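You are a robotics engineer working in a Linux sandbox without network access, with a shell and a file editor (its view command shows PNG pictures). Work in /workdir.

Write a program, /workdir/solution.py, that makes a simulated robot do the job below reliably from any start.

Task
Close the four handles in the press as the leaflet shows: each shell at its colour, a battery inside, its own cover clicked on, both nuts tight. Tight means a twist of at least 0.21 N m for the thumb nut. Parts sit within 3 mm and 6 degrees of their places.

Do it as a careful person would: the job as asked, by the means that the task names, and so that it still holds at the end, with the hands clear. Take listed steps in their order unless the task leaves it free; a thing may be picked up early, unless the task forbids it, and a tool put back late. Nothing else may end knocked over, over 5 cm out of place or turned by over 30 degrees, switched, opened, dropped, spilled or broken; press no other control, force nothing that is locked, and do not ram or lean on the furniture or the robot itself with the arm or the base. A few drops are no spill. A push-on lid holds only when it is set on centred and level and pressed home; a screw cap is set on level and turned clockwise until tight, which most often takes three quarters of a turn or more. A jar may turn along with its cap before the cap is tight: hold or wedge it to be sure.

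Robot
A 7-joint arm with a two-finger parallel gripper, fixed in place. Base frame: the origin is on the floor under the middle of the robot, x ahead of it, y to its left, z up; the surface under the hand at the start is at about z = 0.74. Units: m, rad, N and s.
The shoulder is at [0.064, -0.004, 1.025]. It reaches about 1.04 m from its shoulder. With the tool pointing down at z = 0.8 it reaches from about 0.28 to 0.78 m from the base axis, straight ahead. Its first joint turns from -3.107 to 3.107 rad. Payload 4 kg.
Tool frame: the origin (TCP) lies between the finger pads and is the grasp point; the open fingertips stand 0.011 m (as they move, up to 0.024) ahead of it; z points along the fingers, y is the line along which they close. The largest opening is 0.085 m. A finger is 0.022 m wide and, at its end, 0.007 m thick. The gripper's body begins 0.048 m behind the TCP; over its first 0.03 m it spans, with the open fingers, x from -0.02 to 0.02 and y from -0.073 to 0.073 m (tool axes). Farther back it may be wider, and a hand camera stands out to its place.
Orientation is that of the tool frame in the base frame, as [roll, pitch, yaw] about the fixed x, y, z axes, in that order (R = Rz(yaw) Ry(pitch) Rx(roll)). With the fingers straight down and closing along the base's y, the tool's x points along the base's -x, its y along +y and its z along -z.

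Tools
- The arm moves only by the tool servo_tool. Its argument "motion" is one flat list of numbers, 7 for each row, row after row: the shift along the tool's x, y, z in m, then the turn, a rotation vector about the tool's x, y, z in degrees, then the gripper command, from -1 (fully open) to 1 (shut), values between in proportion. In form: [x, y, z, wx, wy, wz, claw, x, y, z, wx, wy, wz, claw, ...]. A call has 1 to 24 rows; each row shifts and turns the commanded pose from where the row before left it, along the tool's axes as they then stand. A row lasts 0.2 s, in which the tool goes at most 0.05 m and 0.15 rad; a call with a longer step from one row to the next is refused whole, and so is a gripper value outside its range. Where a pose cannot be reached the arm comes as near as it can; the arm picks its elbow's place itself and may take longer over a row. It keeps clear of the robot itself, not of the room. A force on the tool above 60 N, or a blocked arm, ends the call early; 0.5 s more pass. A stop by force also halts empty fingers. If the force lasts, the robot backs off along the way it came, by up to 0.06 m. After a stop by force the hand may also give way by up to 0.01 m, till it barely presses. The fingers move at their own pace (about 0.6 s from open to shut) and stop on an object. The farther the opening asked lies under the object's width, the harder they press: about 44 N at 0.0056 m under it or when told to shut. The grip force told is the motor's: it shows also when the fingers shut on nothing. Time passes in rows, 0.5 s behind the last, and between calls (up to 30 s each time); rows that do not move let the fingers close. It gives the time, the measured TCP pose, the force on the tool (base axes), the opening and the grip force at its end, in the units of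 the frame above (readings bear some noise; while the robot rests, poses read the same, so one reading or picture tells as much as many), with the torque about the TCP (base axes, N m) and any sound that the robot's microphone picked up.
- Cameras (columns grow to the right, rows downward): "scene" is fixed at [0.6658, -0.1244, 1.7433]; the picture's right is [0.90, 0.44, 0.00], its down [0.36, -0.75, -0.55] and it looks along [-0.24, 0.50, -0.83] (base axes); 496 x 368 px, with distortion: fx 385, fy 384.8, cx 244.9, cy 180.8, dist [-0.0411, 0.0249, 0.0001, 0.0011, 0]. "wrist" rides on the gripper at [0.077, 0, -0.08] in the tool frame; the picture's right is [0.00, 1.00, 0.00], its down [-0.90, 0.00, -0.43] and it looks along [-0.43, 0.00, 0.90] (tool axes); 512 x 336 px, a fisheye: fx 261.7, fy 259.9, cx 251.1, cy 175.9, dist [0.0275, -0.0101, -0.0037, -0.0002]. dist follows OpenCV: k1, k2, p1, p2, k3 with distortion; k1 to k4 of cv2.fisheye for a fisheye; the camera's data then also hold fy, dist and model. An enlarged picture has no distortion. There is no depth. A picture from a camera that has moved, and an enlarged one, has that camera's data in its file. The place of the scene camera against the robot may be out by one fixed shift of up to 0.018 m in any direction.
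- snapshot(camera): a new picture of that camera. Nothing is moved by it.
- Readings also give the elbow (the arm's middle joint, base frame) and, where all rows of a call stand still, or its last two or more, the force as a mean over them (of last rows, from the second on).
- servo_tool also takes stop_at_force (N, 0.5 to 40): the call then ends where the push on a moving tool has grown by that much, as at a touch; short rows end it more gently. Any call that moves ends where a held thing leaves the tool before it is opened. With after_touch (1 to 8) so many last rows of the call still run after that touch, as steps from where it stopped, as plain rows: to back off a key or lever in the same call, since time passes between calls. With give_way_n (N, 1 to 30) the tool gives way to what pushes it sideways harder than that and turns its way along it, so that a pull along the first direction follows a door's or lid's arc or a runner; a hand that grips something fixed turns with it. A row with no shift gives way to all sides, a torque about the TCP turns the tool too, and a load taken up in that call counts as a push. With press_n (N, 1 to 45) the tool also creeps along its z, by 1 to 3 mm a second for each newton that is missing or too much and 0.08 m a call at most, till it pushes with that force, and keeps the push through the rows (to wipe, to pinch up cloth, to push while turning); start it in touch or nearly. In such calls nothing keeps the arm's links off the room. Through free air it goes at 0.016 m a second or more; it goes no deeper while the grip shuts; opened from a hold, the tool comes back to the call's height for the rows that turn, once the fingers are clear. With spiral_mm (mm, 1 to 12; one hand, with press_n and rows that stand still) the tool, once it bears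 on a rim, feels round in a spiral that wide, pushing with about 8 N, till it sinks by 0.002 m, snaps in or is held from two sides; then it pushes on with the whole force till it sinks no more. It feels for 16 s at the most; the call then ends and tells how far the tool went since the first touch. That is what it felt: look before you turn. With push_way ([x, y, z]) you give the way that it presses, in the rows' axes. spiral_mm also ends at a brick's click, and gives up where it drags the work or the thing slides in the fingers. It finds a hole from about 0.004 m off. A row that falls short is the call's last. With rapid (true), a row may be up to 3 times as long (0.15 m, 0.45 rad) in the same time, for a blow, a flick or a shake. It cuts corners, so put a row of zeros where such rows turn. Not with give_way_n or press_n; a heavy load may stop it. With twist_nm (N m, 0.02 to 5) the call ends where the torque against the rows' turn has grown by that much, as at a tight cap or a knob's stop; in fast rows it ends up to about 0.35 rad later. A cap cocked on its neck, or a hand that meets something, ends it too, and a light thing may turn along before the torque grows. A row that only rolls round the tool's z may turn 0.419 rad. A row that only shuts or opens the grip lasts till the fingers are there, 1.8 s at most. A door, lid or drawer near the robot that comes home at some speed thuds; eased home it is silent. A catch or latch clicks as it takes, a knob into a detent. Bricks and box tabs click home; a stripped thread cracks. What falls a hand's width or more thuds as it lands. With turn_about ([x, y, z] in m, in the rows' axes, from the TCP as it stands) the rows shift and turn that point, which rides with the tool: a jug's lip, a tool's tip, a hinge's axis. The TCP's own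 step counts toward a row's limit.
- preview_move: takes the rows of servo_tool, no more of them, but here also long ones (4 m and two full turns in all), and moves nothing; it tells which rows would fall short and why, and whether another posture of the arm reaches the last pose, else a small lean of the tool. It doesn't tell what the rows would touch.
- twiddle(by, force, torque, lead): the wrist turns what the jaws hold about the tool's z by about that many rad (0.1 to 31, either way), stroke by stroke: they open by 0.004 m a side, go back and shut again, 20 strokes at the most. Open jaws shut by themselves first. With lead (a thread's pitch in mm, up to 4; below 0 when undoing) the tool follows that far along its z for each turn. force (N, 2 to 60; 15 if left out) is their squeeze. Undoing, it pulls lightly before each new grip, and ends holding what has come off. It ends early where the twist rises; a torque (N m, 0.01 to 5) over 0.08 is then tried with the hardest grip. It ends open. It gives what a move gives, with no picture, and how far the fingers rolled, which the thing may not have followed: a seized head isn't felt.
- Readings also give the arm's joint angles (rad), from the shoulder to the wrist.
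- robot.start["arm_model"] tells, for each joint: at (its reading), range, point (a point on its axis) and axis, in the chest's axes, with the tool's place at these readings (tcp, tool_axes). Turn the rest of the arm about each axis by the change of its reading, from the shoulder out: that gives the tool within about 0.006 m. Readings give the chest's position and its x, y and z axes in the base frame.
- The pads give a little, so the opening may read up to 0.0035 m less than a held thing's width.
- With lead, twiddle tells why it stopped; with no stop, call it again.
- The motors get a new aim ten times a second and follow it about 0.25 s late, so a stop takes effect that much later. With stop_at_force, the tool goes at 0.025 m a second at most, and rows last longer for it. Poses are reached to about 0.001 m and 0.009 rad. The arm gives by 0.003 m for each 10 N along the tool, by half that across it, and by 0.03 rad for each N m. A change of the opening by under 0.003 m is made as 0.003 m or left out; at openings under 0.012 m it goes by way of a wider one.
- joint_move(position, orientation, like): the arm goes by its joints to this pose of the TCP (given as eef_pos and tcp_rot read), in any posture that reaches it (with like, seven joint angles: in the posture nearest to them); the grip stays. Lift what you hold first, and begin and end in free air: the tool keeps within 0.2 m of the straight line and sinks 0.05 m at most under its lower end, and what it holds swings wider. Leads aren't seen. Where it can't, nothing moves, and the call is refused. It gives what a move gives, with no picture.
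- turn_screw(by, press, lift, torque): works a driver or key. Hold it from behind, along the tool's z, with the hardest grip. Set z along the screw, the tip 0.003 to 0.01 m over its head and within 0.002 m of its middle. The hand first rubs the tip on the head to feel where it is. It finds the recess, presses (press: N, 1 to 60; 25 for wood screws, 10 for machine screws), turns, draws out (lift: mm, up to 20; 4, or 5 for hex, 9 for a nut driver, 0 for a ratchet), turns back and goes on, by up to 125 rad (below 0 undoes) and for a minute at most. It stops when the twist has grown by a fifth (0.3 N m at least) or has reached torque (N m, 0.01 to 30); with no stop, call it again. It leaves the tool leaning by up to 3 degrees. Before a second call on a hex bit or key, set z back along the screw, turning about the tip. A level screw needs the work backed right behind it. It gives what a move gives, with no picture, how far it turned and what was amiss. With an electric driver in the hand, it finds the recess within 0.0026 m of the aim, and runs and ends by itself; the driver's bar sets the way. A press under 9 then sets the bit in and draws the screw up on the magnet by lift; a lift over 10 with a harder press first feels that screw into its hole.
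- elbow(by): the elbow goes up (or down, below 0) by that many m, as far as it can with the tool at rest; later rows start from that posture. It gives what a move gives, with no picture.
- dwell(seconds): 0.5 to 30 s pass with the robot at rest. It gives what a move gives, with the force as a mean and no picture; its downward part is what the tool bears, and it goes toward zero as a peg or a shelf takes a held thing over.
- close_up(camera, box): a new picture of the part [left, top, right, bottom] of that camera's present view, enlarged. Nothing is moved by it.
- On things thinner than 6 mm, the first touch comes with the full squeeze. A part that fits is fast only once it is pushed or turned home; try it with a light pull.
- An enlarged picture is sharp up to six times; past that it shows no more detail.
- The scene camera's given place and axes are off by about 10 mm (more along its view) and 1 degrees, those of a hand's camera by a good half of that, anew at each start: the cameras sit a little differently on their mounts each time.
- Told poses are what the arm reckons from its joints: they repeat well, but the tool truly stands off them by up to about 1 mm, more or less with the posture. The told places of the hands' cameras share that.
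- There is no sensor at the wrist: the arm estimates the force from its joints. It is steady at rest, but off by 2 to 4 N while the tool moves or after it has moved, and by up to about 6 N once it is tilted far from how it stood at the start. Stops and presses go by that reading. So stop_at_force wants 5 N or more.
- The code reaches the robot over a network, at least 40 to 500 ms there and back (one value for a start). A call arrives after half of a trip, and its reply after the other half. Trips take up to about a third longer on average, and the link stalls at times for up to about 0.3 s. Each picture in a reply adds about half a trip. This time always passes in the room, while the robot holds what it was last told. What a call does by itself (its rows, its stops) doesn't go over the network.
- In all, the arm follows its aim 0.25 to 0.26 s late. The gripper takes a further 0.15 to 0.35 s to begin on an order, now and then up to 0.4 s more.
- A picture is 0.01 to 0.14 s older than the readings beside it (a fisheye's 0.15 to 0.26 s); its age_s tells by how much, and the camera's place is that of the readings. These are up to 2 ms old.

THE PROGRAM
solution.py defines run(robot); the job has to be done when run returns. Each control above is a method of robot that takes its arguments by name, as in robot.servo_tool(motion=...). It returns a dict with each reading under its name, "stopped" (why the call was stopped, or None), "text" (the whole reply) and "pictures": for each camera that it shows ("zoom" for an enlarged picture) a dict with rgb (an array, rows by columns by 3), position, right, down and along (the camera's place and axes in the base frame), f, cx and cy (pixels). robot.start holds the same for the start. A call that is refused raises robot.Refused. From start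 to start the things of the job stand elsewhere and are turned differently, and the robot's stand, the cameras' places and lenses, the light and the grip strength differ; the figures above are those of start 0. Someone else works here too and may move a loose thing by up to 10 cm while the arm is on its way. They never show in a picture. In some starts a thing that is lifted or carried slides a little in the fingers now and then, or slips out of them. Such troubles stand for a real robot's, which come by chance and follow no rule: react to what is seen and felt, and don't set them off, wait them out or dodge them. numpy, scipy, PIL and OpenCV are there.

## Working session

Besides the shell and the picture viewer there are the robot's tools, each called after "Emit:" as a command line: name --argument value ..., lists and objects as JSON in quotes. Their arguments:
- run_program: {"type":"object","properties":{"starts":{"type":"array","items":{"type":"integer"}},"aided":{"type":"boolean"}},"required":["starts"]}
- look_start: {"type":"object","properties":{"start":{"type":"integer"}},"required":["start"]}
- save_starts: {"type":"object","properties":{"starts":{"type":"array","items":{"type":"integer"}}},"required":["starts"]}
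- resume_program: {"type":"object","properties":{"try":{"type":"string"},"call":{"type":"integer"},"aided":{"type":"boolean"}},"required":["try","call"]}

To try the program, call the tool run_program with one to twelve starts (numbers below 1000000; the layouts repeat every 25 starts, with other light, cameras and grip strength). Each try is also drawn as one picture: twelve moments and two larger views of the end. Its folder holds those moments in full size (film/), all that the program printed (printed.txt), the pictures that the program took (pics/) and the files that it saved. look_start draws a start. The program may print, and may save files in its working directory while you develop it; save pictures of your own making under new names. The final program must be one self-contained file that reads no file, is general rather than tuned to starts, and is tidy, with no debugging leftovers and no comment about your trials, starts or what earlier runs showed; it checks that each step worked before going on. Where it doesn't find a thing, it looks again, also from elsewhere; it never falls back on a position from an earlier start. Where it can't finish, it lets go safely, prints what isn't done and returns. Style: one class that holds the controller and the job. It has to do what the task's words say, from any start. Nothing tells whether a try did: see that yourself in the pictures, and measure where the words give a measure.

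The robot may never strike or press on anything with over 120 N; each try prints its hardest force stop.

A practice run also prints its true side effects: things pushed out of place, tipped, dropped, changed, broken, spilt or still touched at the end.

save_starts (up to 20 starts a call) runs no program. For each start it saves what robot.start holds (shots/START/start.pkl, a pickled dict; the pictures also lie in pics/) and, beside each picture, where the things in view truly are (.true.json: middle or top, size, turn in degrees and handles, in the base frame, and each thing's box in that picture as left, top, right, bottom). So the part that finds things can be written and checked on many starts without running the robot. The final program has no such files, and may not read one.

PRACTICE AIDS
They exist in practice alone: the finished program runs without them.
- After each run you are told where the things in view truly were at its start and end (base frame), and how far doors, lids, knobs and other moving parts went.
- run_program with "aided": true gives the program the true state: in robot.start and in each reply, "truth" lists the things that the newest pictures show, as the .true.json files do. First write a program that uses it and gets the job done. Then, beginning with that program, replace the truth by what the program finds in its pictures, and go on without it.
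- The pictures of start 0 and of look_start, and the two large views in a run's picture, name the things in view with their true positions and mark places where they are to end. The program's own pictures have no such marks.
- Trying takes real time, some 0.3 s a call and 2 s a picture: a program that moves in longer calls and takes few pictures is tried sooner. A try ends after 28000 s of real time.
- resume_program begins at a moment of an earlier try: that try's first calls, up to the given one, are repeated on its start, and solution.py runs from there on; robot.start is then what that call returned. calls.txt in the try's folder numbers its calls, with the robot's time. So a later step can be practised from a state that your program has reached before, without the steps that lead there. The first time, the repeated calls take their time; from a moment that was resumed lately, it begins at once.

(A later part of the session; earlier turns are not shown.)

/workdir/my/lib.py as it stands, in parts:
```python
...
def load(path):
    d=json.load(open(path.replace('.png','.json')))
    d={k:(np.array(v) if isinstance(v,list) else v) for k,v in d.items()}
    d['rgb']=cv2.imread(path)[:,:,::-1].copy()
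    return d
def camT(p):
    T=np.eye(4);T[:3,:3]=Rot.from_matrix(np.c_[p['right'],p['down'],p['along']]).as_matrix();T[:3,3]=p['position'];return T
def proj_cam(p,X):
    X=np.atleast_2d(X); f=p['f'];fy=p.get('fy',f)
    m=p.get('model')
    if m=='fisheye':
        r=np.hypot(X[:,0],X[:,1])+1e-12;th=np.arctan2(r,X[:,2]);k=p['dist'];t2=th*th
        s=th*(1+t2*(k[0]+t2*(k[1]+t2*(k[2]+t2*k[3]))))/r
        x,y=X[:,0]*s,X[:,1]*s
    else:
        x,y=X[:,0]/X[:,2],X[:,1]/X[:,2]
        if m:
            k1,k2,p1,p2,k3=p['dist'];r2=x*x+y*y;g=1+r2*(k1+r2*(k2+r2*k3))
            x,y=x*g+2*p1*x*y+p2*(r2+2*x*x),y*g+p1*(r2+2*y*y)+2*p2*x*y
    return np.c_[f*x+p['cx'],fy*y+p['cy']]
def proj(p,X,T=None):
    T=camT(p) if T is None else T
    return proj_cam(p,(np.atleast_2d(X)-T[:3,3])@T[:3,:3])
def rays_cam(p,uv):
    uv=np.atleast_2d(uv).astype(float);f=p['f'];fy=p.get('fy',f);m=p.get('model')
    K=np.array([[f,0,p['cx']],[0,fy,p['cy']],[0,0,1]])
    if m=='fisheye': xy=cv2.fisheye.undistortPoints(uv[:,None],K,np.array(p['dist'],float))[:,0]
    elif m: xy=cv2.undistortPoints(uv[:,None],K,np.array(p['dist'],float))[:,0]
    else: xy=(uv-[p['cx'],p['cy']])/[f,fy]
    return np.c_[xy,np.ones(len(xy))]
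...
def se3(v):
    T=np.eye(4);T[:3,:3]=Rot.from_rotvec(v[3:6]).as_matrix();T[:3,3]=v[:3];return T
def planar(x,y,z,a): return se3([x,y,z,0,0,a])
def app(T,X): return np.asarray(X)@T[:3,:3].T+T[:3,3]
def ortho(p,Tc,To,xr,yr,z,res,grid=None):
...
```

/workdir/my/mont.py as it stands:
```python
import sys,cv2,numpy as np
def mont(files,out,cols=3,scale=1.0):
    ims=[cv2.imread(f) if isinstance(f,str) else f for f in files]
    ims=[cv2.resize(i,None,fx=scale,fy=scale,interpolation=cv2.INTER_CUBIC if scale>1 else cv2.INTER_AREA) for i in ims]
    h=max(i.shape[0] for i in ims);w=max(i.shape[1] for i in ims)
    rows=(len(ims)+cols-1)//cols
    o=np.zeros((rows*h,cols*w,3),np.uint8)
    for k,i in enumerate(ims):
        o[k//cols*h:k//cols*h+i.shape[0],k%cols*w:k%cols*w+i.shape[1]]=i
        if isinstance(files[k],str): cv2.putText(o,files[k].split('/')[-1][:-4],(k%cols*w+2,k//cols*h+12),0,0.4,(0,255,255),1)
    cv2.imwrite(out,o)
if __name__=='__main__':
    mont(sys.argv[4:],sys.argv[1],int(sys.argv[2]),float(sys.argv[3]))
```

View /workdir/my/m.png

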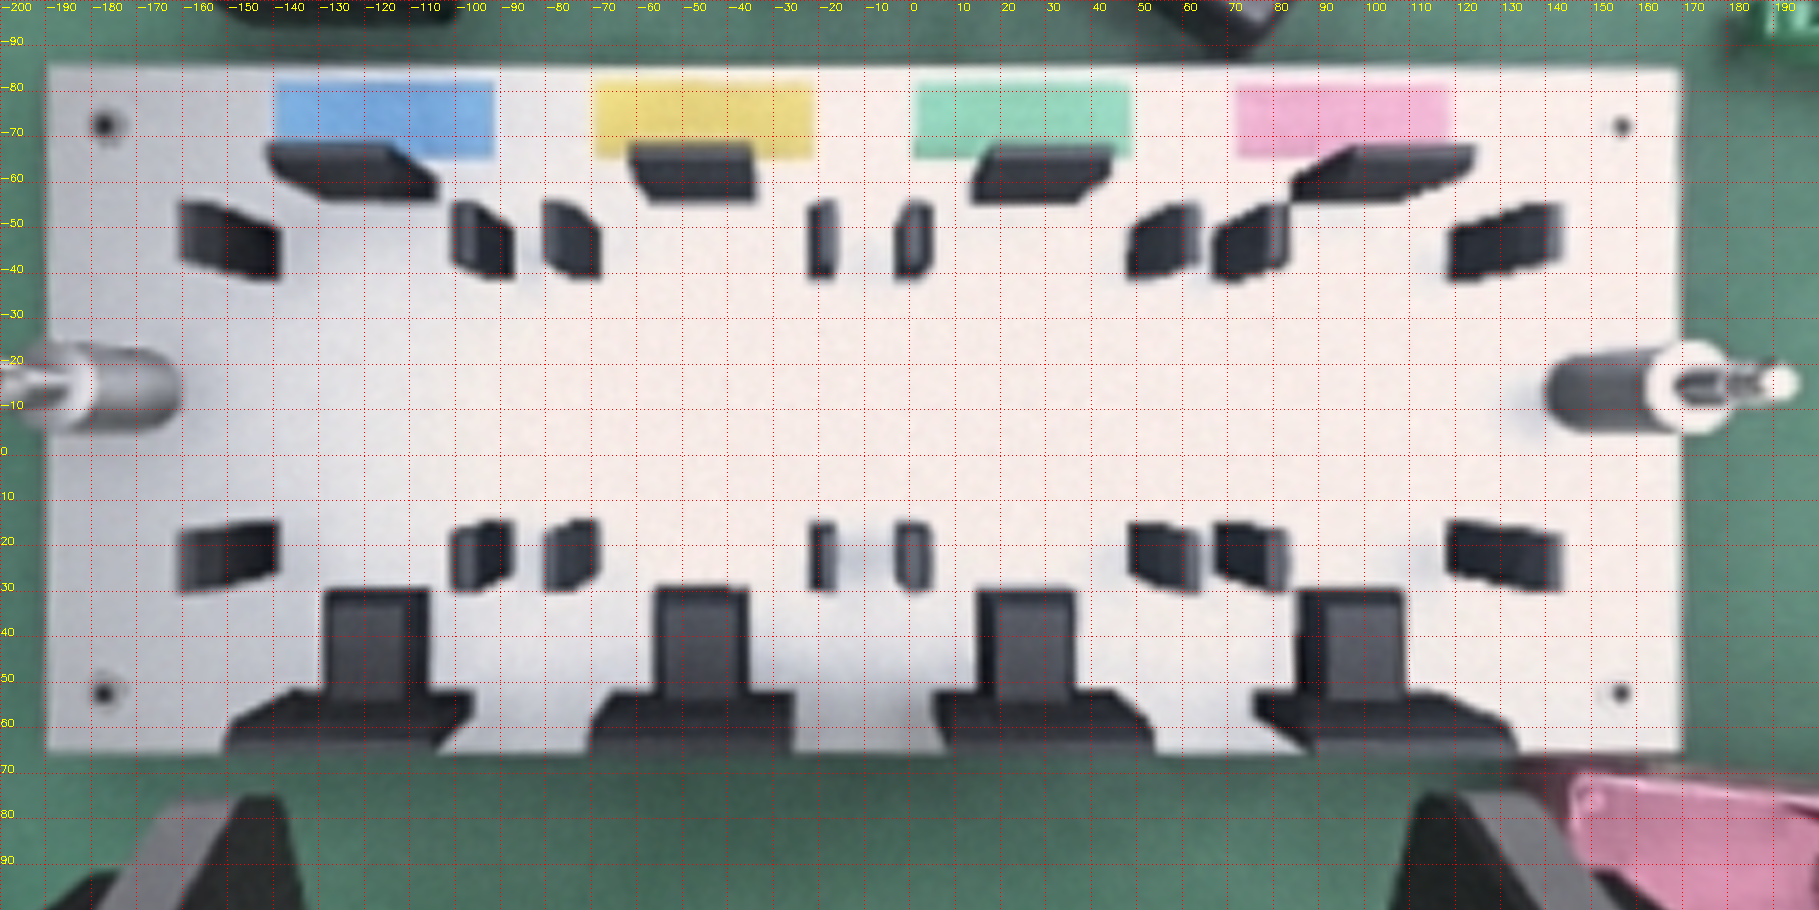

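```bash
cd /workdir; cat > my/pfit.py <<'EOF'
import sys;sys.path.insert(0,'my')
from lib import *
from scipy.optimize import least_squares
from scipy.ndimage import map_coordinates,gaussian_filter1d
def hull(V,Tc):
    X=(V-Tc[:3,3])@Tc[:3,:3]; xy=(X[:,:2]/X[:,2:]).astype(np.float32)
    return cv2.convexHull(xy,returnPoints=False)[:,0],xy
def fingers_mask(p):
    # generous mask of the open fingers in this picture
    out=[]
    for s in (-1,1):
        V=np.array([[x,s*y,z] for x in(-0.014,0.014) for y,z in((0.039,0.016),(0.055,0.016),(0.08,-0.04),(0.035,-0.04))])
        Rc=np.array([[0,1,0],[-0.903,0,-0.43],[-0.43,0,0.903]])
        X=(V-[0.077,0,-0.08])@Rc.T
        X=app(np.linalg.inv(se3(p.get('D',np.zeros(6)))),X)
        out.append(cv2.convexHull((X[:,:2]/X[:,2:]).astype(np.float32))[:,0])
    return out
def inside(poly,q,m):
    e=np.roll(poly,-1,0)-poly;n=np.c_[e[:,1],-e[:,0]];n/=np.linalg.norm(n,axis=1)[:,None]+1e-12
    n*=np.sign(np.sum(n*(poly-poly.mean(0)),1))[:,None]
    return (np.einsum('kj,nkj->nk',n,q[:,None]-poly[None])).max(1)<m
def samples(parts,p,Tc,To,step=0.002,margin=3):
    """parts: list of (V, pol, occl). returns part idx, a, b, t"""
    H=[hull(app(To,V),Tc) for V,_,_ in parts];out=[]
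    fm=fingers_mask(p) if p.get('fingers',True) else []
    for k,(V,pol,occ) in enumerate(parts):
        if pol is None: continue
        idx,xy=H[k];rows=[]
        for a,b in zip(idx,np.roll(idx,-1)):
            Ln=np.linalg.norm(V[a]-V[b]);n=max(int(Ln/step),1)
            if len(V)<20 and np.linalg.norm(xy[a]-xy[b])*p['f']<5: continue
            rows+=[(k,a,b,(i+0.5)/n) for i in range(n)]
        if not rows: continue
        r=np.array(rows);a=r[:,1].astype(int);b=r[:,2].astype(int);t=r[:,3:]
        X=(app(To,V[a]*(1-t)+V[b]*t)-Tc[:3,3])@Tc[:3,:3];q=X[:,:2]/X[:,2:];ok=np.ones(len(r),bool)
        if len(V)<20: ok&=(np.linalg.norm(q-xy[a],axis=1)*p['f']>2)&(np.linalg.norm(q-xy[b],axis=1)*p['f']>2)
        for j,(W,_,o) in enumerate(parts):
            if j!=k and o: ok&=~inside(H[j][1][H[j][0]],q,margin/p['f'])
        for poly in fm: ok&=~inside(poly,q,0)
        out.append(r[ok])
    return np.vstack(out)
def search(p,img,Tc,X,tang,cen,pol,rng):
    uv=proj(p,X,Tc);d=proj(p,X+tang*1e-3,Tc)-uv;d/=np.linalg.norm(d,axis=1)[:,None]+1e-12
    n=np.c_[d[:,1],-d[:,0]];n*=np.sign(np.sum(n*(uv-proj(p,cen,Tc)),1))[:,None]
    s=np.arange(-rng-2,rng+2.01,0.25);h,w=img.shape[:2]
    prof=0
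    for o in(-1,0,1):
        Q=uv[:,None]+n[:,None]*s[None,:,None]+d[:,None]*o
        prof=prof+cv2.remap(img,Q[...,0].astype(np.float32),Q[...,1].astype(np.float32),cv2.INTER_CUBIC)/3
    g=gaussian_filter1d(prof,3,axis=1,order=1)*4
    G=np.where(pol[:,None]==0,np.linalg.norm(g,axis=2)/1.7,g.mean(2)*pol[:,None])[:,7:-7]
    k=G[:,1:-1].argmax(1)+1;i=np.arange(len(k));a,b,c=G[i,k-1],G[i,k],G[i,k+1]
    off=s[7:-7][k]+0.25*0.5*(a-c)/np.minimum(a-2*b+c,-1e-9)
    ok=(b>=a)&(b>=c)&(b>4)&(uv.min(1)>rng+3)&(uv[:,0]<w-rng-4)&(uv[:,1]<h-rng-4)
    return uv+n*off[:,None],n,ok
def fit(model,prm,free,views,rngs,step=0.002,verbose=True,lin=False,prior={}):
    """prm holds mm / mrad. D0..D5 camera correction; x,y,z,a object pose"""
    prm=dict(prm)
    def poses(q):
        return se3(np.array([q['D%d'%i] for i in range(6)])*1e-3),se3(np.array([q['x'],q['y'],q['z'],0,0,q['a']])*1e-3)@se3(np.array([0,0,0,q.get('rx',0),q.get('ry',0),0])*1e-3)
    T=[camT(p) for p in views]
    for rng in rngs:
        D,To=poses(prm);parts=model(prm);off=np.cumsum([0]+[len(V) for V,_,_ in parts]);obs=[]
        VV=np.vstack([V for V,_,_ in parts]);cen=np.array([V.mean(0) for V,_,_ in parts]);pols=np.array([q or 0 for _,q,_ in parts])
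        for p,Tt in zip(views,T):
            p['D']=np.array([prm['D%d'%i] for i in range(6)])*1e-3
            r=samples(parts,p,Tt@D,To,step);k=r[:,0].astype(int);a=off[k]+r[:,1].astype(int);b=off[k]+r[:,2].astype(int);t=r[:,3:]
            W=app(To,VV);X=W[a]*(1-t)+W[b]*t;tg=W[b]-W[a];tg/=np.linalg.norm(tg,axis=1)[:,None]
            img=p['rgb'].astype(np.float32)
            if lin: img=(img/255)**2.2*255
            uv,n,ok=search(p,img,Tt@D,X,tg,app(To,cen[k]),pols[k],rng)
            obs.append((a[ok],b[ok],t[ok],uv[ok],n[ok],pols[k][ok]))
        def res(v,split=False):
            q=dict(prm);q.update(zip(free,v));D,To=poses(q);W=app(To,np.vstack([V for V,_,_ in model(q)]));o=[]
            for i,(p,Tt,(a,b,t,uv,n,pol)) in enumerate(zip(views,T,obs)):
                g=p.get('grp')
                E=se3(np.array([q.get('e%s_%d'%(g,j),0) for j in range(6)])*1e-3)
                o.append(np.sum((proj(p,W[a]*(1-t)+W[b]*t,Tt@D@E)-uv+[q.get('du'+str(p.get('model')),0),q.get('dv'+str(p.get('model')),0)])*n,1)-pol*q.get('bias'+str(p.get('model')),0))
            return o if split else np.concatenate(o+[[(q[k]-m)/s for k,(m,s) in prior.items()]])
        r=least_squares(res,[prm[k] for k in free],loss='soft_l1',f_scale=max(rng/8,0.25),max_nfev=12)
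        prm.update(zip(free,r.x))
        if verbose: print(rng,len(r.fun),'med',np.median(abs(r.fun)).round(3))
    if verbose: print([round(float(np.median(abs(o))),2) if len(o) else None for o in res(r.x,True)]); print({k:round(float(prm[k]),2) for k in free if k[0]!='e' or '_' not in k})
    return prm,poses(prm),obs
def draw(p,Tc,To,parts,scale=2,obs=None):
    im=cv2.resize(np.ascontiguousarray(p['rgb'][:,:,::-1]),None,fx=scale,fy=scale,interpolation=cv2.INTER_CUBIC)
    for V,_,_ in parts:
        W=app(To,V);idx,_=hull(W,Tc)
        for a,b in zip(idx,np.roll(idx,-1)):
            uv=(proj(p,np.linspace(W[a],W[b],8),Tc)+0.5)*scale-0.5
            cv2.polylines(im,[(uv*16).astype(np.int32)],False,(0,0,255),1,cv2.LINE_AA,4)
    return im
def circ(x,y,z,r,n=24):
    a=np.arange(n)*2*np.pi/n;return np.c_[x+r*np.cos(a),y+r*np.sin(a),np.full(n,z)]
def rect(x0,x1,y0,y1,z): return np.array([[x0,y0,z],[x1,y0,z],[x1,y1,z],[x0,y1,z]],float)
EOF
cat > my/press0.py <<'EOF'
from pfit import *
def press(q):
    P=[];z=0
    P.append((rect(-q['px'],q['px'],-q['py'],q['py'],0),-1,False))
    for sx in(-1,1):
        for sy in(-1,1): P.append((circ(sx*q['sx'],sy*q['sy'],q['sz'],q['sr']),1,False))
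    for k in(-1.5,-0.5,0.5,1.5):
        y=k*q['pitch']
        P.append((rect(q['l0'],q['l1'],y-q['lw'],y+q['lw'],q['lz']),0,False))
        for s in(-1,1):
            prof=[(q['gi'],0),(q['go'],0),(q['go'],q['gh']),(q['gt'],q['gh']),(q['gi'],q['gc'])]
            for x in(q['g1'],q['g2']):
                P.append((np.array([[x+d*q['gw'],y+s*a,b] for d in(-1,1) for a,b in prof]),1,True))
        for x,s,w in((q['n0'],-1,q['nw']),(q['f0'],1,q['fw'])):
            prof=[(0,0),(q['et'],0),(q['et'],q['eh']),(q['ett'],q['eh']),(0,q['ec'])]
            P.append((np.array([[x+s*a,y+d*w,b] for d in(-1,1) for a,b in prof]),1,True))
        P.append((np.vstack([rect(q['b0'],q['f0'],y-q['bw'],y+q['bw'],h) for h in(0,q['bc'])]+[rect(q['b0']+3,q['f0'],y-q['bw']+3,y+q['bw']-3,q['bc']+4)]),1,True))
    for s in(-1,1):
        P.append((np.vstack([circ(q['tx'],s*q['ty'],h,q['tr']) for h in(0,q['th'])]),None,True))
        P.append((np.vstack([circ(q['tx'],s*q['ty'],h,4) for h in(q['th'],q['tt'])]),None,True))
    return [(V*1e-3,a,b) for V,a,b in P]
if __name__=='__main__':
    L=pickle.load(open('my/ex1.pkl','rb'))
    D=np.load('my/D2.npy')*1e3
    q=dict(px=75,py=180,sx=62.5,sy=167,sz=0,sr=1.8,pitch=70,l0=-72,l1=-55.5,lw=24,lz=0,gi=22.8,go=27.5,gh=36,gt=25.5,gc=30,g1=-34,g2=30,gw=5,n0=-45.5,nw=12,f0=62,fw=20,et=5,eh=36,ett=3,ec=30,b0=39,bw=10.3,bc=8,tx=-3,ty=160,tr=9,th=33,tt=60,x=555,y=19.5,z=752,a=0,biasNone=0,biasfisheye=0,duNone=0,dvNone=0,dufisheye=0,dvfisheye=0)
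    geo=list(q)
    q.update({'D%d'%i:D[i] for i in range(6)})
    for g,e in enumerate(L):
        for p in e['pics']: p['grp']=g
    views=[p for e in L for p in e['pics'][1:]]
    free=[k for k in geo if k not in('tx','ty','tr','th','tt','biasNone','biasfisheye','duNone','dvNone','dufisheye','dvfisheye','sz','lz')]
    q,(Dm,To),obs=fit(press,q,free,[e['pics'][1] for e in L],[6,4,3],0.003)
    q,(Dm,To),obs=fit(press,q,free+['D%d'%i for i in range(6)]+['biasNone'],views,[5,3],0.003)
    pickle.dump(q,open('my/pq.pkl','wb'))
    from mont import mont
    mont([draw(p,camT(p)@Dm,To,press(q),1.9) for p in(L[4]['pics'][1],L[8]['pics'][4])],'my/m.png',2)
EOF
time python3 my/press0.py
```

```text
6 8874 med 0.322
4 8752 med 0.301
3 8809 med 0.294
[0.16, 0.19, 0.26, 0.36, 0.33, 0.2, 0.68, 0.3, 0.27, 0.5]
{'px': 75.15, 'py': 178.93, 'sx': 62.18, 'sy': 166.29, 'sr': 1.87, 'pitch': 69.95, 'l0': -75.15, 'l1': -54.98, 'lw': 24.05, 'gi': 22.66, 'go': 28.52, 'gh': 36.3, 'gt': 25.64, 'gc': 31.49, 'g1': -34.07, 'g2': 29.84, 'gw': 5.94, 'n0': -45.26, 'nw': 11.95, 'f0': 61.04, 'fw': 19.95, 'et': 5.85, 'eh': 36.24, 'ett': 3.16, 'ec': 31.95, 'b0': 38.54, 'bw': 10.41, 'bc': 8.33, 'x': 555.73, 'y': 20.15, 'z': 753.13, 'a': -1.79}
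5 17131 med 0.27
3 18440 med 0.259
[0.13, 0.41, 0.22, 0.37, 0.16, 0.17, 0.3, 0.23, 0.34, 0.34, 0.24, 0.25, 0.37, 0.62, 0.62, 0.59, 0.46, 0.18, 0.79, 0.17, 0.99, 0.59, 0.71, 0.18, 0.14, 0.16, 0.24, 0.13, 0.2, 0.09, 0.27, 0.24, 0.29, 0.25]
{'px': 75.06, 'py': 178.71, 'sx': 62.1, 'sy': 166.25, 'sr': 2.05, 'pitch': 69.97, 'l0': -75.16, 'l1': -54.96, 'lw': 24.06, 'gi': 22.56, 'go': 28.63, 'gh': 36.28, 'gt': 25.66, 'gc': 31.47, 'g1': -34.08, 'g2': 29.85, 'gw': 6.03, 'n0': -45.16, 'nw': 12.03, 'f0': 60.93, 'fw': 20.06, 'et': 6.07, 'eh': 36.24, 'ett': 3.22, 'ec': 31.95, 'b0': 38.36, 'bw': 10.55, 'bc': 8.27, 'x': 555.71, 'y': 20.4, 'z': 753.21, 'a': -2.45, 'D0': -3.51, 'D1': -4.17, 'D2': 10.37, 'D3': 0.58, 'D4': -5.09, 'D5': -5.03, 'biasNone': 0.24}
real	0m12.332s
user	0m14.762s
sys	0m0.259s
```

View /workdir/my/m.png

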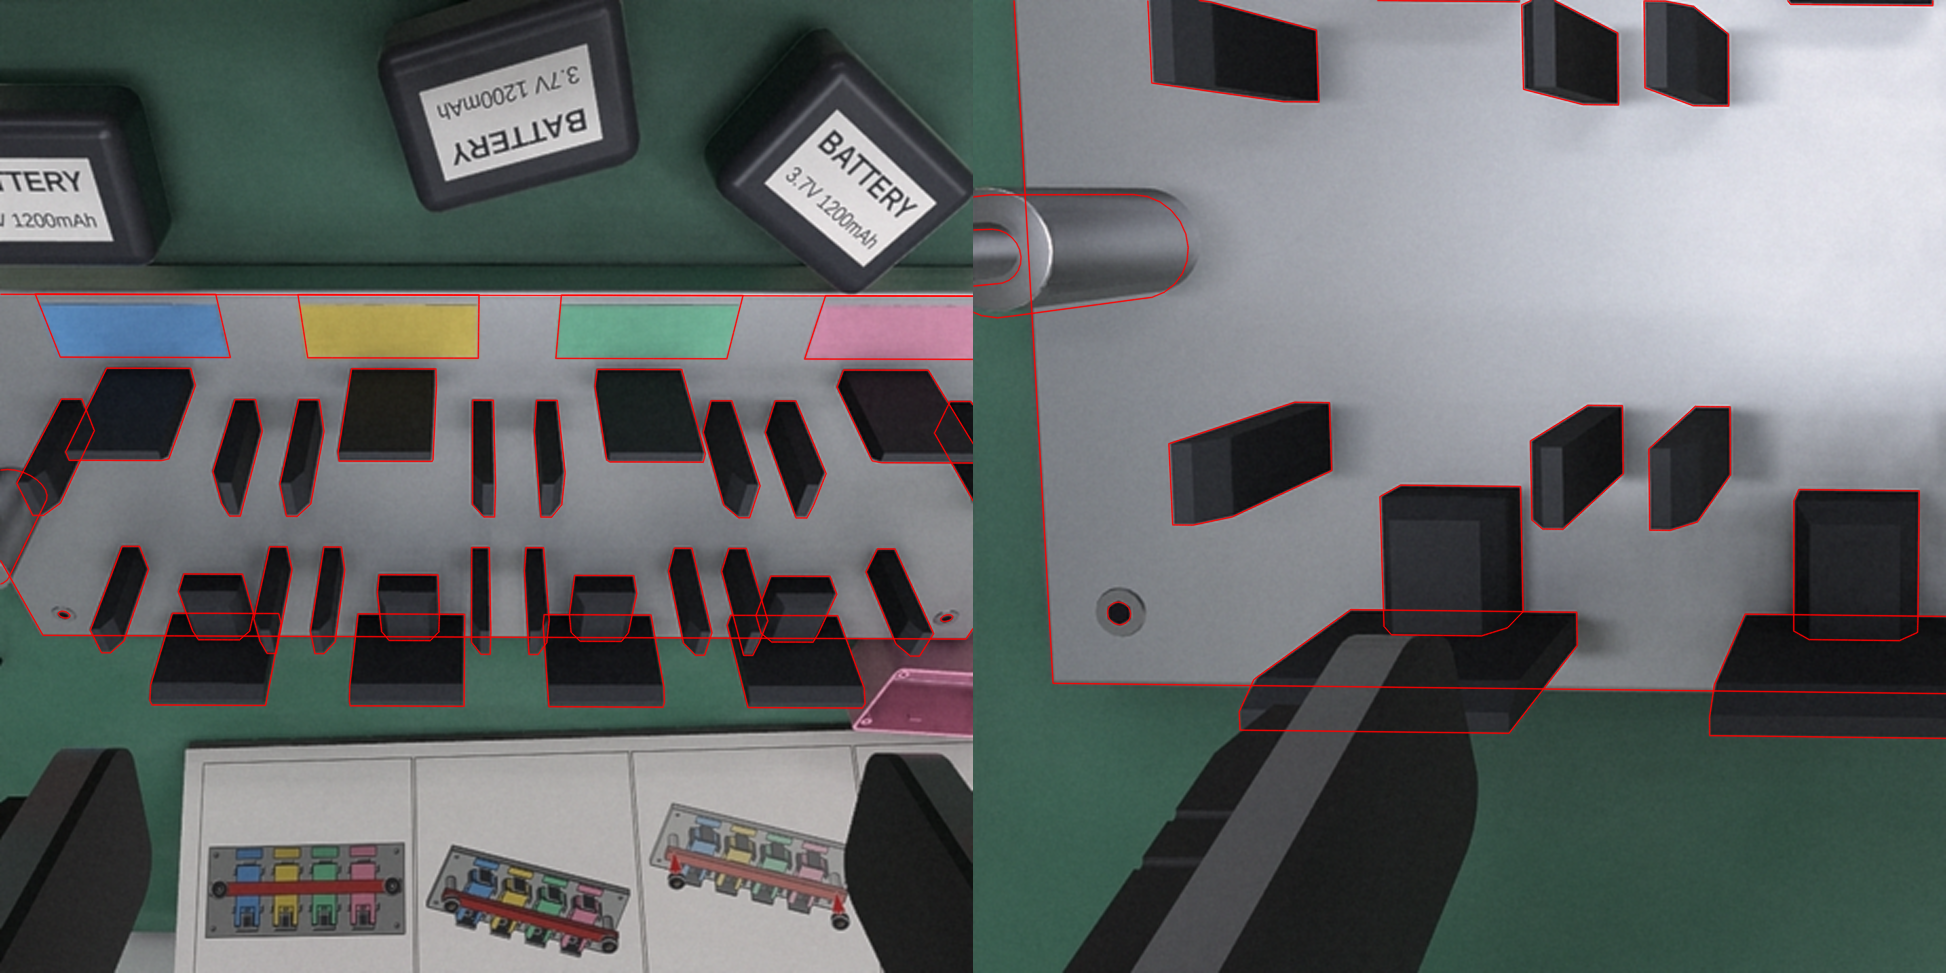

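```bash
cd /workdir; cat > my/press1.py <<'EOF'
from press0 import *
from mont import mont
L=pickle.load(open('my/ex1.pkl','rb'))
q=pickle.load(open('my/pq.pkl','rb'));q['l0']=-71;q['pitch']=70
for g,e in enumerate(L):
    for p in e['pics']: p['grp']=g
views=[p for e in L for p in e['pics']]
E=['e%d_%d'%(g,j) for g in range(len(L)) for j in range(6)]
q.update({k:0 for k in E})
prior={k:(0,0.5 if int(k[-1])<3 else 1.5) for k in E}
free=[k for k in q if k not in('tx','ty','tr','th','tt','duNone','dvNone','sz','lz','pitch')]
for lin in (False,True):
    q2,(Dm,To),obs=fit(press,q,free,views,[2,2],0.004,prior=prior,lin=lin)
    print(np.array([q2[k] for k in E]).reshape(-1,6).round(2))
    if not lin: pickle.dump(q2,open('my/pq1.pkl','wb'))
EOF
time python3 my/press1.py
```

```text
2 21074 med 0.113
2 20624 med 0.112
[0.12, 0.11, 0.11, 0.07, 0.1, 0.07, 0.12, 0.08, 0.11, 0.08, 0.06, 0.07, 0.12, 0.08, 0.11, 0.07, 0.25, 0.1, 0.13, 0.17, 0.09, 0.11, 0.14, 0.07, 0.16, 0.07, 0.22, 0.27, 0.57, 0.32, 0.21, 0.08, 0.17, 0.11, 0.14, 0.09, 0.15, 0.11, 0.15, 0.14, 0.09, 0.17, 0.1, 0.2]
{'px': 75.07, 'py': 178.75, 'sx': 62.1, 'sy': 166.29, 'sr': 2.0, 'l0': -72.07, 'l1': -54.96, 'lw': 24.06, 'gi': 22.59, 'go': 28.61, 'gh': 36.04, 'gt': 25.62, 'gc': 31.21, 'g1': -34.02, 'g2': 29.96, 'gw': 5.99, 'n0': -45.13, 'nw': 12.0, 'f0': 61.08, 'fw': 20.01, 'et': 6.01, 'eh': 36.05, 'ett': 3.06, 'ec': 31.31, 'b0': 38.46, 'bw': 10.52, 'bc': 7.95, 'x': 555.63, 'y': 20.11, 'z': 753.7, 'a': -2.65, 'biasNone': 0.12, 'biasfisheye': 0.19, 'dufisheye': -0.4, 'dvfisheye': -0.47, 'D0': -3.36, 'D1': -3.87, 'D2': 9.93, 'D3': 1.44, 'D4': -6.57, 'D5': -4.8}
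[[ 0.   -0.12  0.07  0.   -0.2   0.07]
 [-0.14  0.09 -0.13  0.46 -0.26  0.17]
 [ 0.19  0.25 -0.1   0.28  0.2   0.08]
 [ 0.1  -0.01  0.04 -1.16  0.57 -0.18]
 [ 0.16  0.08  0.13 -0.78  0.34 -0.05]
 [-0.04 -0.11  0.01  0.11  0.04  0.55]
 [ 0.45  0.05 -0.   -1.17 -0.51 -0.5 ]
 [-0.33 -0.   -0.02  0.75  0.23 -0.06]
 [-0.11 -0.04  0.06  0.11 -0.06 -0.04]
 [-0.09 -0.1  -0.07 -0.02 -0.29  0.  ]]
2 20892 med 0.11
2 20796 med 0.109
[0.12, 0.11, 0.1, 0.08, 0.09, 0.07, 0.12, 0.07, 0.11, 0.08, 0.05, 0.07, 0.11, 0.07, 0.11, 0.07, 0.3, 0.1, 0.14, 0.18, 0.09, 0.11, 0.13, 0.07, 0.17, 0.07, 0.22, 0.29, 0.7, 0.3, 0.28, 0.07, 0.16, 0.11, 0.14, 0.09, 0.15, 0.11, 0.13, 0.14, 0.08, 0.14, 0.08, 0.18]
{'px': 75.03, 'py': 178.8, 'sx': 62.12, 'sy': 166.31, 'sr': 2.01, 'l0': -72.11, 'l1': -54.93, 'lw': 24.1, 'gi': 22.58, 'go': 28.62, 'gh': 35.99, 'gt': 25.6, 'gc': 31.18, 'g1': -34.03, 'g2': 29.96, 'gw': 6.01, 'n0': -45.12, 'nw': 12.01, 'f0': 61.04, 'fw': 20.01, 'et': 6.03, 'eh': 35.94, 'ett': 2.95, 'ec': 31.24, 'b0': 38.43, 'bw': 10.53, 'bc': 7.91, 'x': 555.7, 'y': 20.13, 'z': 753.4, 'a': -2.48, 'biasNone': -0.05, 'biasfisheye': -0.06, 'dufisheye': -0.41, 'dvfisheye': -0.49, 'D0': -3.36, 'D1': -3.87, 'D2': 10.17, 'D3': 1.44, 'D4': -6.58, 'D5': -4.94}
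[[-0.   -0.18  0.08  0.06 -0.1   0.14]
 [-0.14  0.03 -0.13  0.04 -0.2   0.13]
 [ 0.19  0.26 -0.12  0.56  0.1  -0.02]
 [ 0.12  0.01  0.03 -0.76  0.66 -0.19]
 [ 0.14  0.08  0.14 -0.24  0.47 -0.  ]
 [-0.06 -0.15  0.02  0.06 -0.13  0.48]
 [ 0.44  0.07 -0.02 -1.07 -0.08 -0.49]
 [-0.26 -0.01 -0.03  0.53 -0.07 -0.01]
 [-0.07  0.    0.1   0.18 -0.17 -0.08]
 [-0.12 -0.09 -0.08 -0.04 -0.01  0.04]]
real	0m32.078s
user	0m38.818s
sys	0m0.576s
```

```bash
cd /workdir; cat > my/press2.py <<'EOF'
from press0 import *
from mont import mont
L=pickle.load(open('my/ex1.pkl','rb'))
q=pickle.load(open('my/pq1.pkl','rb'))
for g,e in enumerate(L):
    for p in e['pics']: p['grp']=g
views=[p for e in L for p in e['pics']]
E=['e%d_%d'%(g,j) for g in range(len(L)) for j in range(6)]
prior={k:(0,0.5 if int(k[-1])<3 else 1.5) for k in E}
def m(q): return [(V,a,b) for V,a,b in press(q)[1:]]
free=E+['x','y','z','a','biasNone','biasfisheye','duNone','dvNone','dufisheye','dvfisheye']+['D%d'%i for i in range(6)]
q2,(Dm,To),obs=fit(m,q,free,views,[2,2],0.004,prior=prior,lin=True)
for p in views[27:33]: print(p['f'],p['cx'],p['cy'])
def studs(q):
    P=[]
    for s in(-1,1):
        P.append((np.vstack([circ(q['tx'],s*q['ty'],h,q['tr'],32) for h in(0,q['th'])]),0,True))
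        P.append((np.vstack([circ(q['tx'],s*q['ty'],h,q['ur'],32) for h in(q['th'],q['tt'])]),0,True))
    return [(V*1e-3,a,b) for V,a,b in P]
q2.update(ur=4,tx=-2.5,ty=158,tr=10,th=36,tt=60)
q3,(Dm,To),obs=fit(studs,q2,['tx','ty','tr','th','tt','ur'],[p for p in views if not p.get('model')],[8,6,4,3,2],0.002,lin=True)
pickle.dump(q3,open('my/pq2.pkl','wb'))
ims=[]
for p in views:
    if p.get('model'): continue
    for s in (-1,1):
        uv=proj(p,app(To,[[0,s*0.158,0.035]]),camT(p)@Dm)[0]
        if 50<uv.min() and uv.max()<462:
            im=draw(p,camT(p)@Dm,To,studs(q3),4);u,v=(uv*4).astype(int);ims.append(im[v-200:v+200,u-200:u+200])
print(len(ims));mont(ims[:8],'my/m.png',4)
EOF
time python3 my/press2.py
```

```text
2 16824 med 0.089
2 16876 med 0.089
[0.1, 0.05, 0.05, 0.06, 0.05, 0.08, 0.13, 0.06, 0.08, 0.05, 0.06, 0.07, 0.1, 0.05, 0.09, 0.05, 0.31, 0.15, 0.07, 0.16, 0.13, 0.11, 0.12, 0.06, 0.15, 0.06, 0.22, 0.2, 0.52, 0.26, 0.21, 0.07, 0.17, 0.07, 0.1, 0.07, 0.12, 0.08, 0.12, 0.08, 0.08, 0.12, 0.07, 0.12]
{'x': 555.67, 'y': 20.14, 'z': 753.38, 'a': -2.17, 'biasNone': -0.07, 'biasfisheye': -0.1, 'duNone': -0.37, 'dvNone': -0.26, 'dufisheye': -0.59, 'dvfisheye': -0.57, 'D0': -3.49, 'D1': -4.04, 'D2': 10.19, 'D3': 1.3, 'D4': -6.54, 'D5': -5.13}
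463.0 244.2 272.9
629.7 499.1 446.7
610.2 -11.6 444.7
657.6 499.2 163.1
638.6 -12.1 164.1
261.7 251.1 175.9
8 1752 med 0.404
6 1866 med 0.327
4 1845 med 0.215
3 1785 med 0.171
2 1764 med 0.145
[0.09, 0.11, 0.07, 0.17, 0.1, 0.14, 0.14, 0.07, 0.14, 0.12, 0.14, 0.1, 0.1, 0.19, 0.06, 0.29, 0.17, 0.13, 0.16, 0.66, 0.46, None, 0.38, None, None, 0.11, 0.15, 0.22, 0.1, 0.11, None, 0.12, None, 0.16]
{'tx': -4.02, 'ty': 157.94, 'tr': 8.99, 'th': 35.9, 'tt': 59.51, 'ur': 3.07}
17
real	0m12.452s
user	0m14.514s
sys	0m0.540s
```

View /workdir/my/m.png

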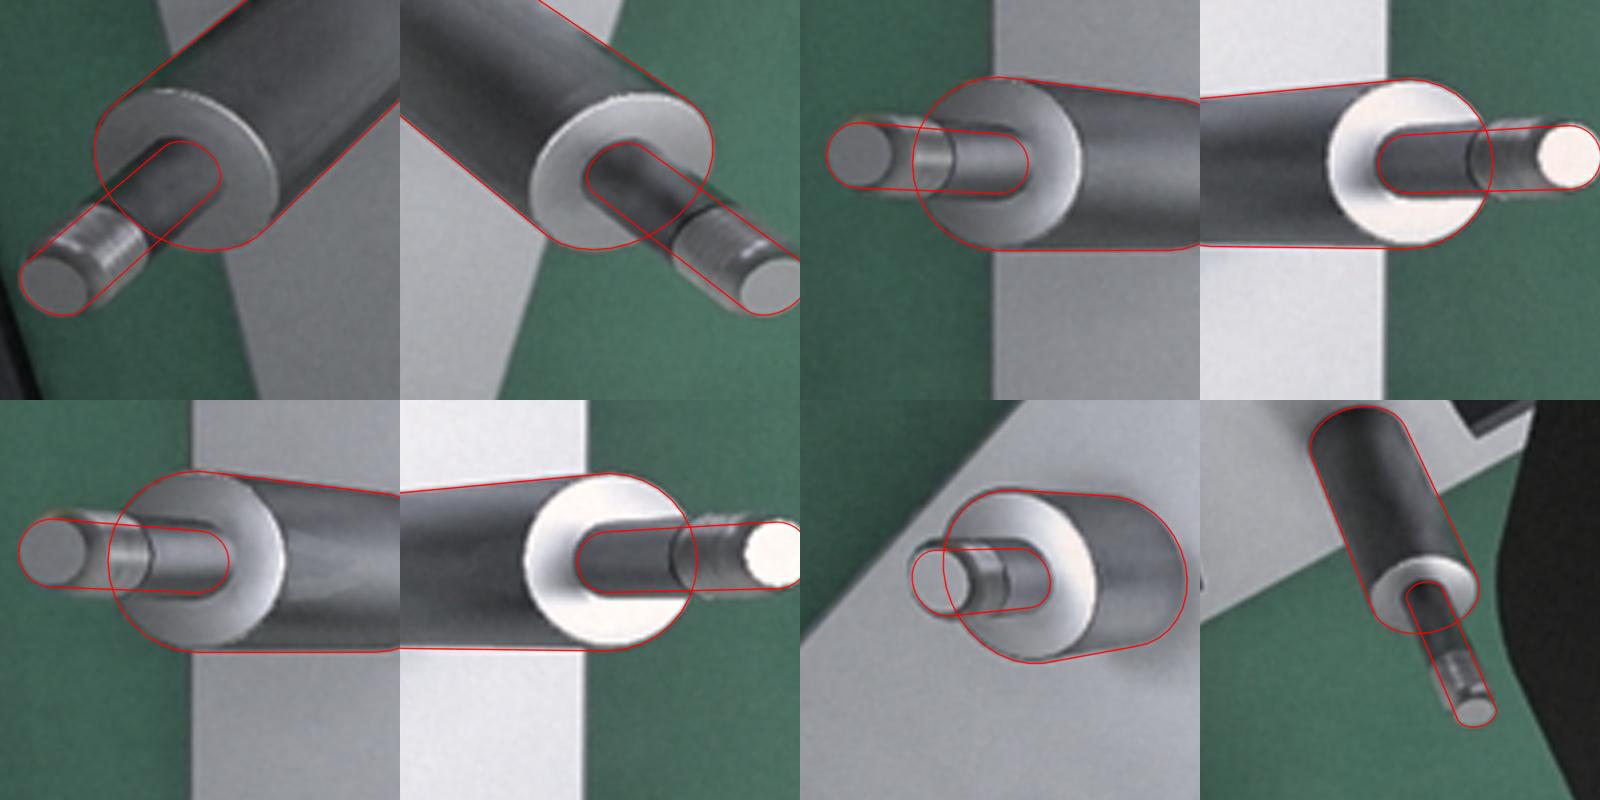

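```bash
cd /workdir; python3 - <<'EOF'
s=open('my/lib.py').read()
s=s.replace("return np.c_[f*x+p['cx'],fy*y+p['cy']]","return np.c_[f*x+p['cx']-0.5,fy*y+p['cy']-0.5]").replace("uv=np.atleast_2d(uv).astype(float);","uv=np.atleast_2d(uv).astype(float)+0.5;")
open('my/lib.py','w').write(s)
EOF
cat > my/o1.py <<'EOF'
from pfit import *
from mont import mont
L=pickle.load(open('my/ex2.pkl','rb'))
q=pickle.load(open('my/pq2.pkl','rb'));D=se3(np.array([q['D%d'%i] for i in range(6)])*1e-3)
o=lambda i,k,To,xr,yr,z,res=0.00012,g=0.005:ortho(L[i]['pics'][k],camT(L[i]['pics'][k])@D,To,xr,yr,z,res,g)
a=o(3,1,planar(0.458,0.271,0.74,np.radians(-96)),(-0.06,0.06),(-0.03,0.03),0.027)
b=o(13,1,planar(0.465,-0.23,0.74,np.radians(2)),(-0.06,0.06),(-0.03,0.03),0.016)
c=o(11,1,planar(0.449,-0.097,0.74,np.radians(90)),(-0.03,0.03),(-0.03,0.03),0.024)
d=o(8,1,planar(0.499,0.445,0.74,0),(-0.03,0.03),(-0.03,0.03),0.017)
e=o(10,1,planar(0.357,0.012,0.74,np.radians(97)),(0.13,0.19),(-0.03,0.03),0.017)
f=o(9,1,planar(0.357,0.012,0.74,np.radians(97)),(-0.19,-0.13),(-0.03,0.03),0.017)
mont([a,b,np.vstack([c,d]),np.vstack([e,f])],'my/m.png',4)
EOF
python3 my/o1.py
```

```text
(no output)
```

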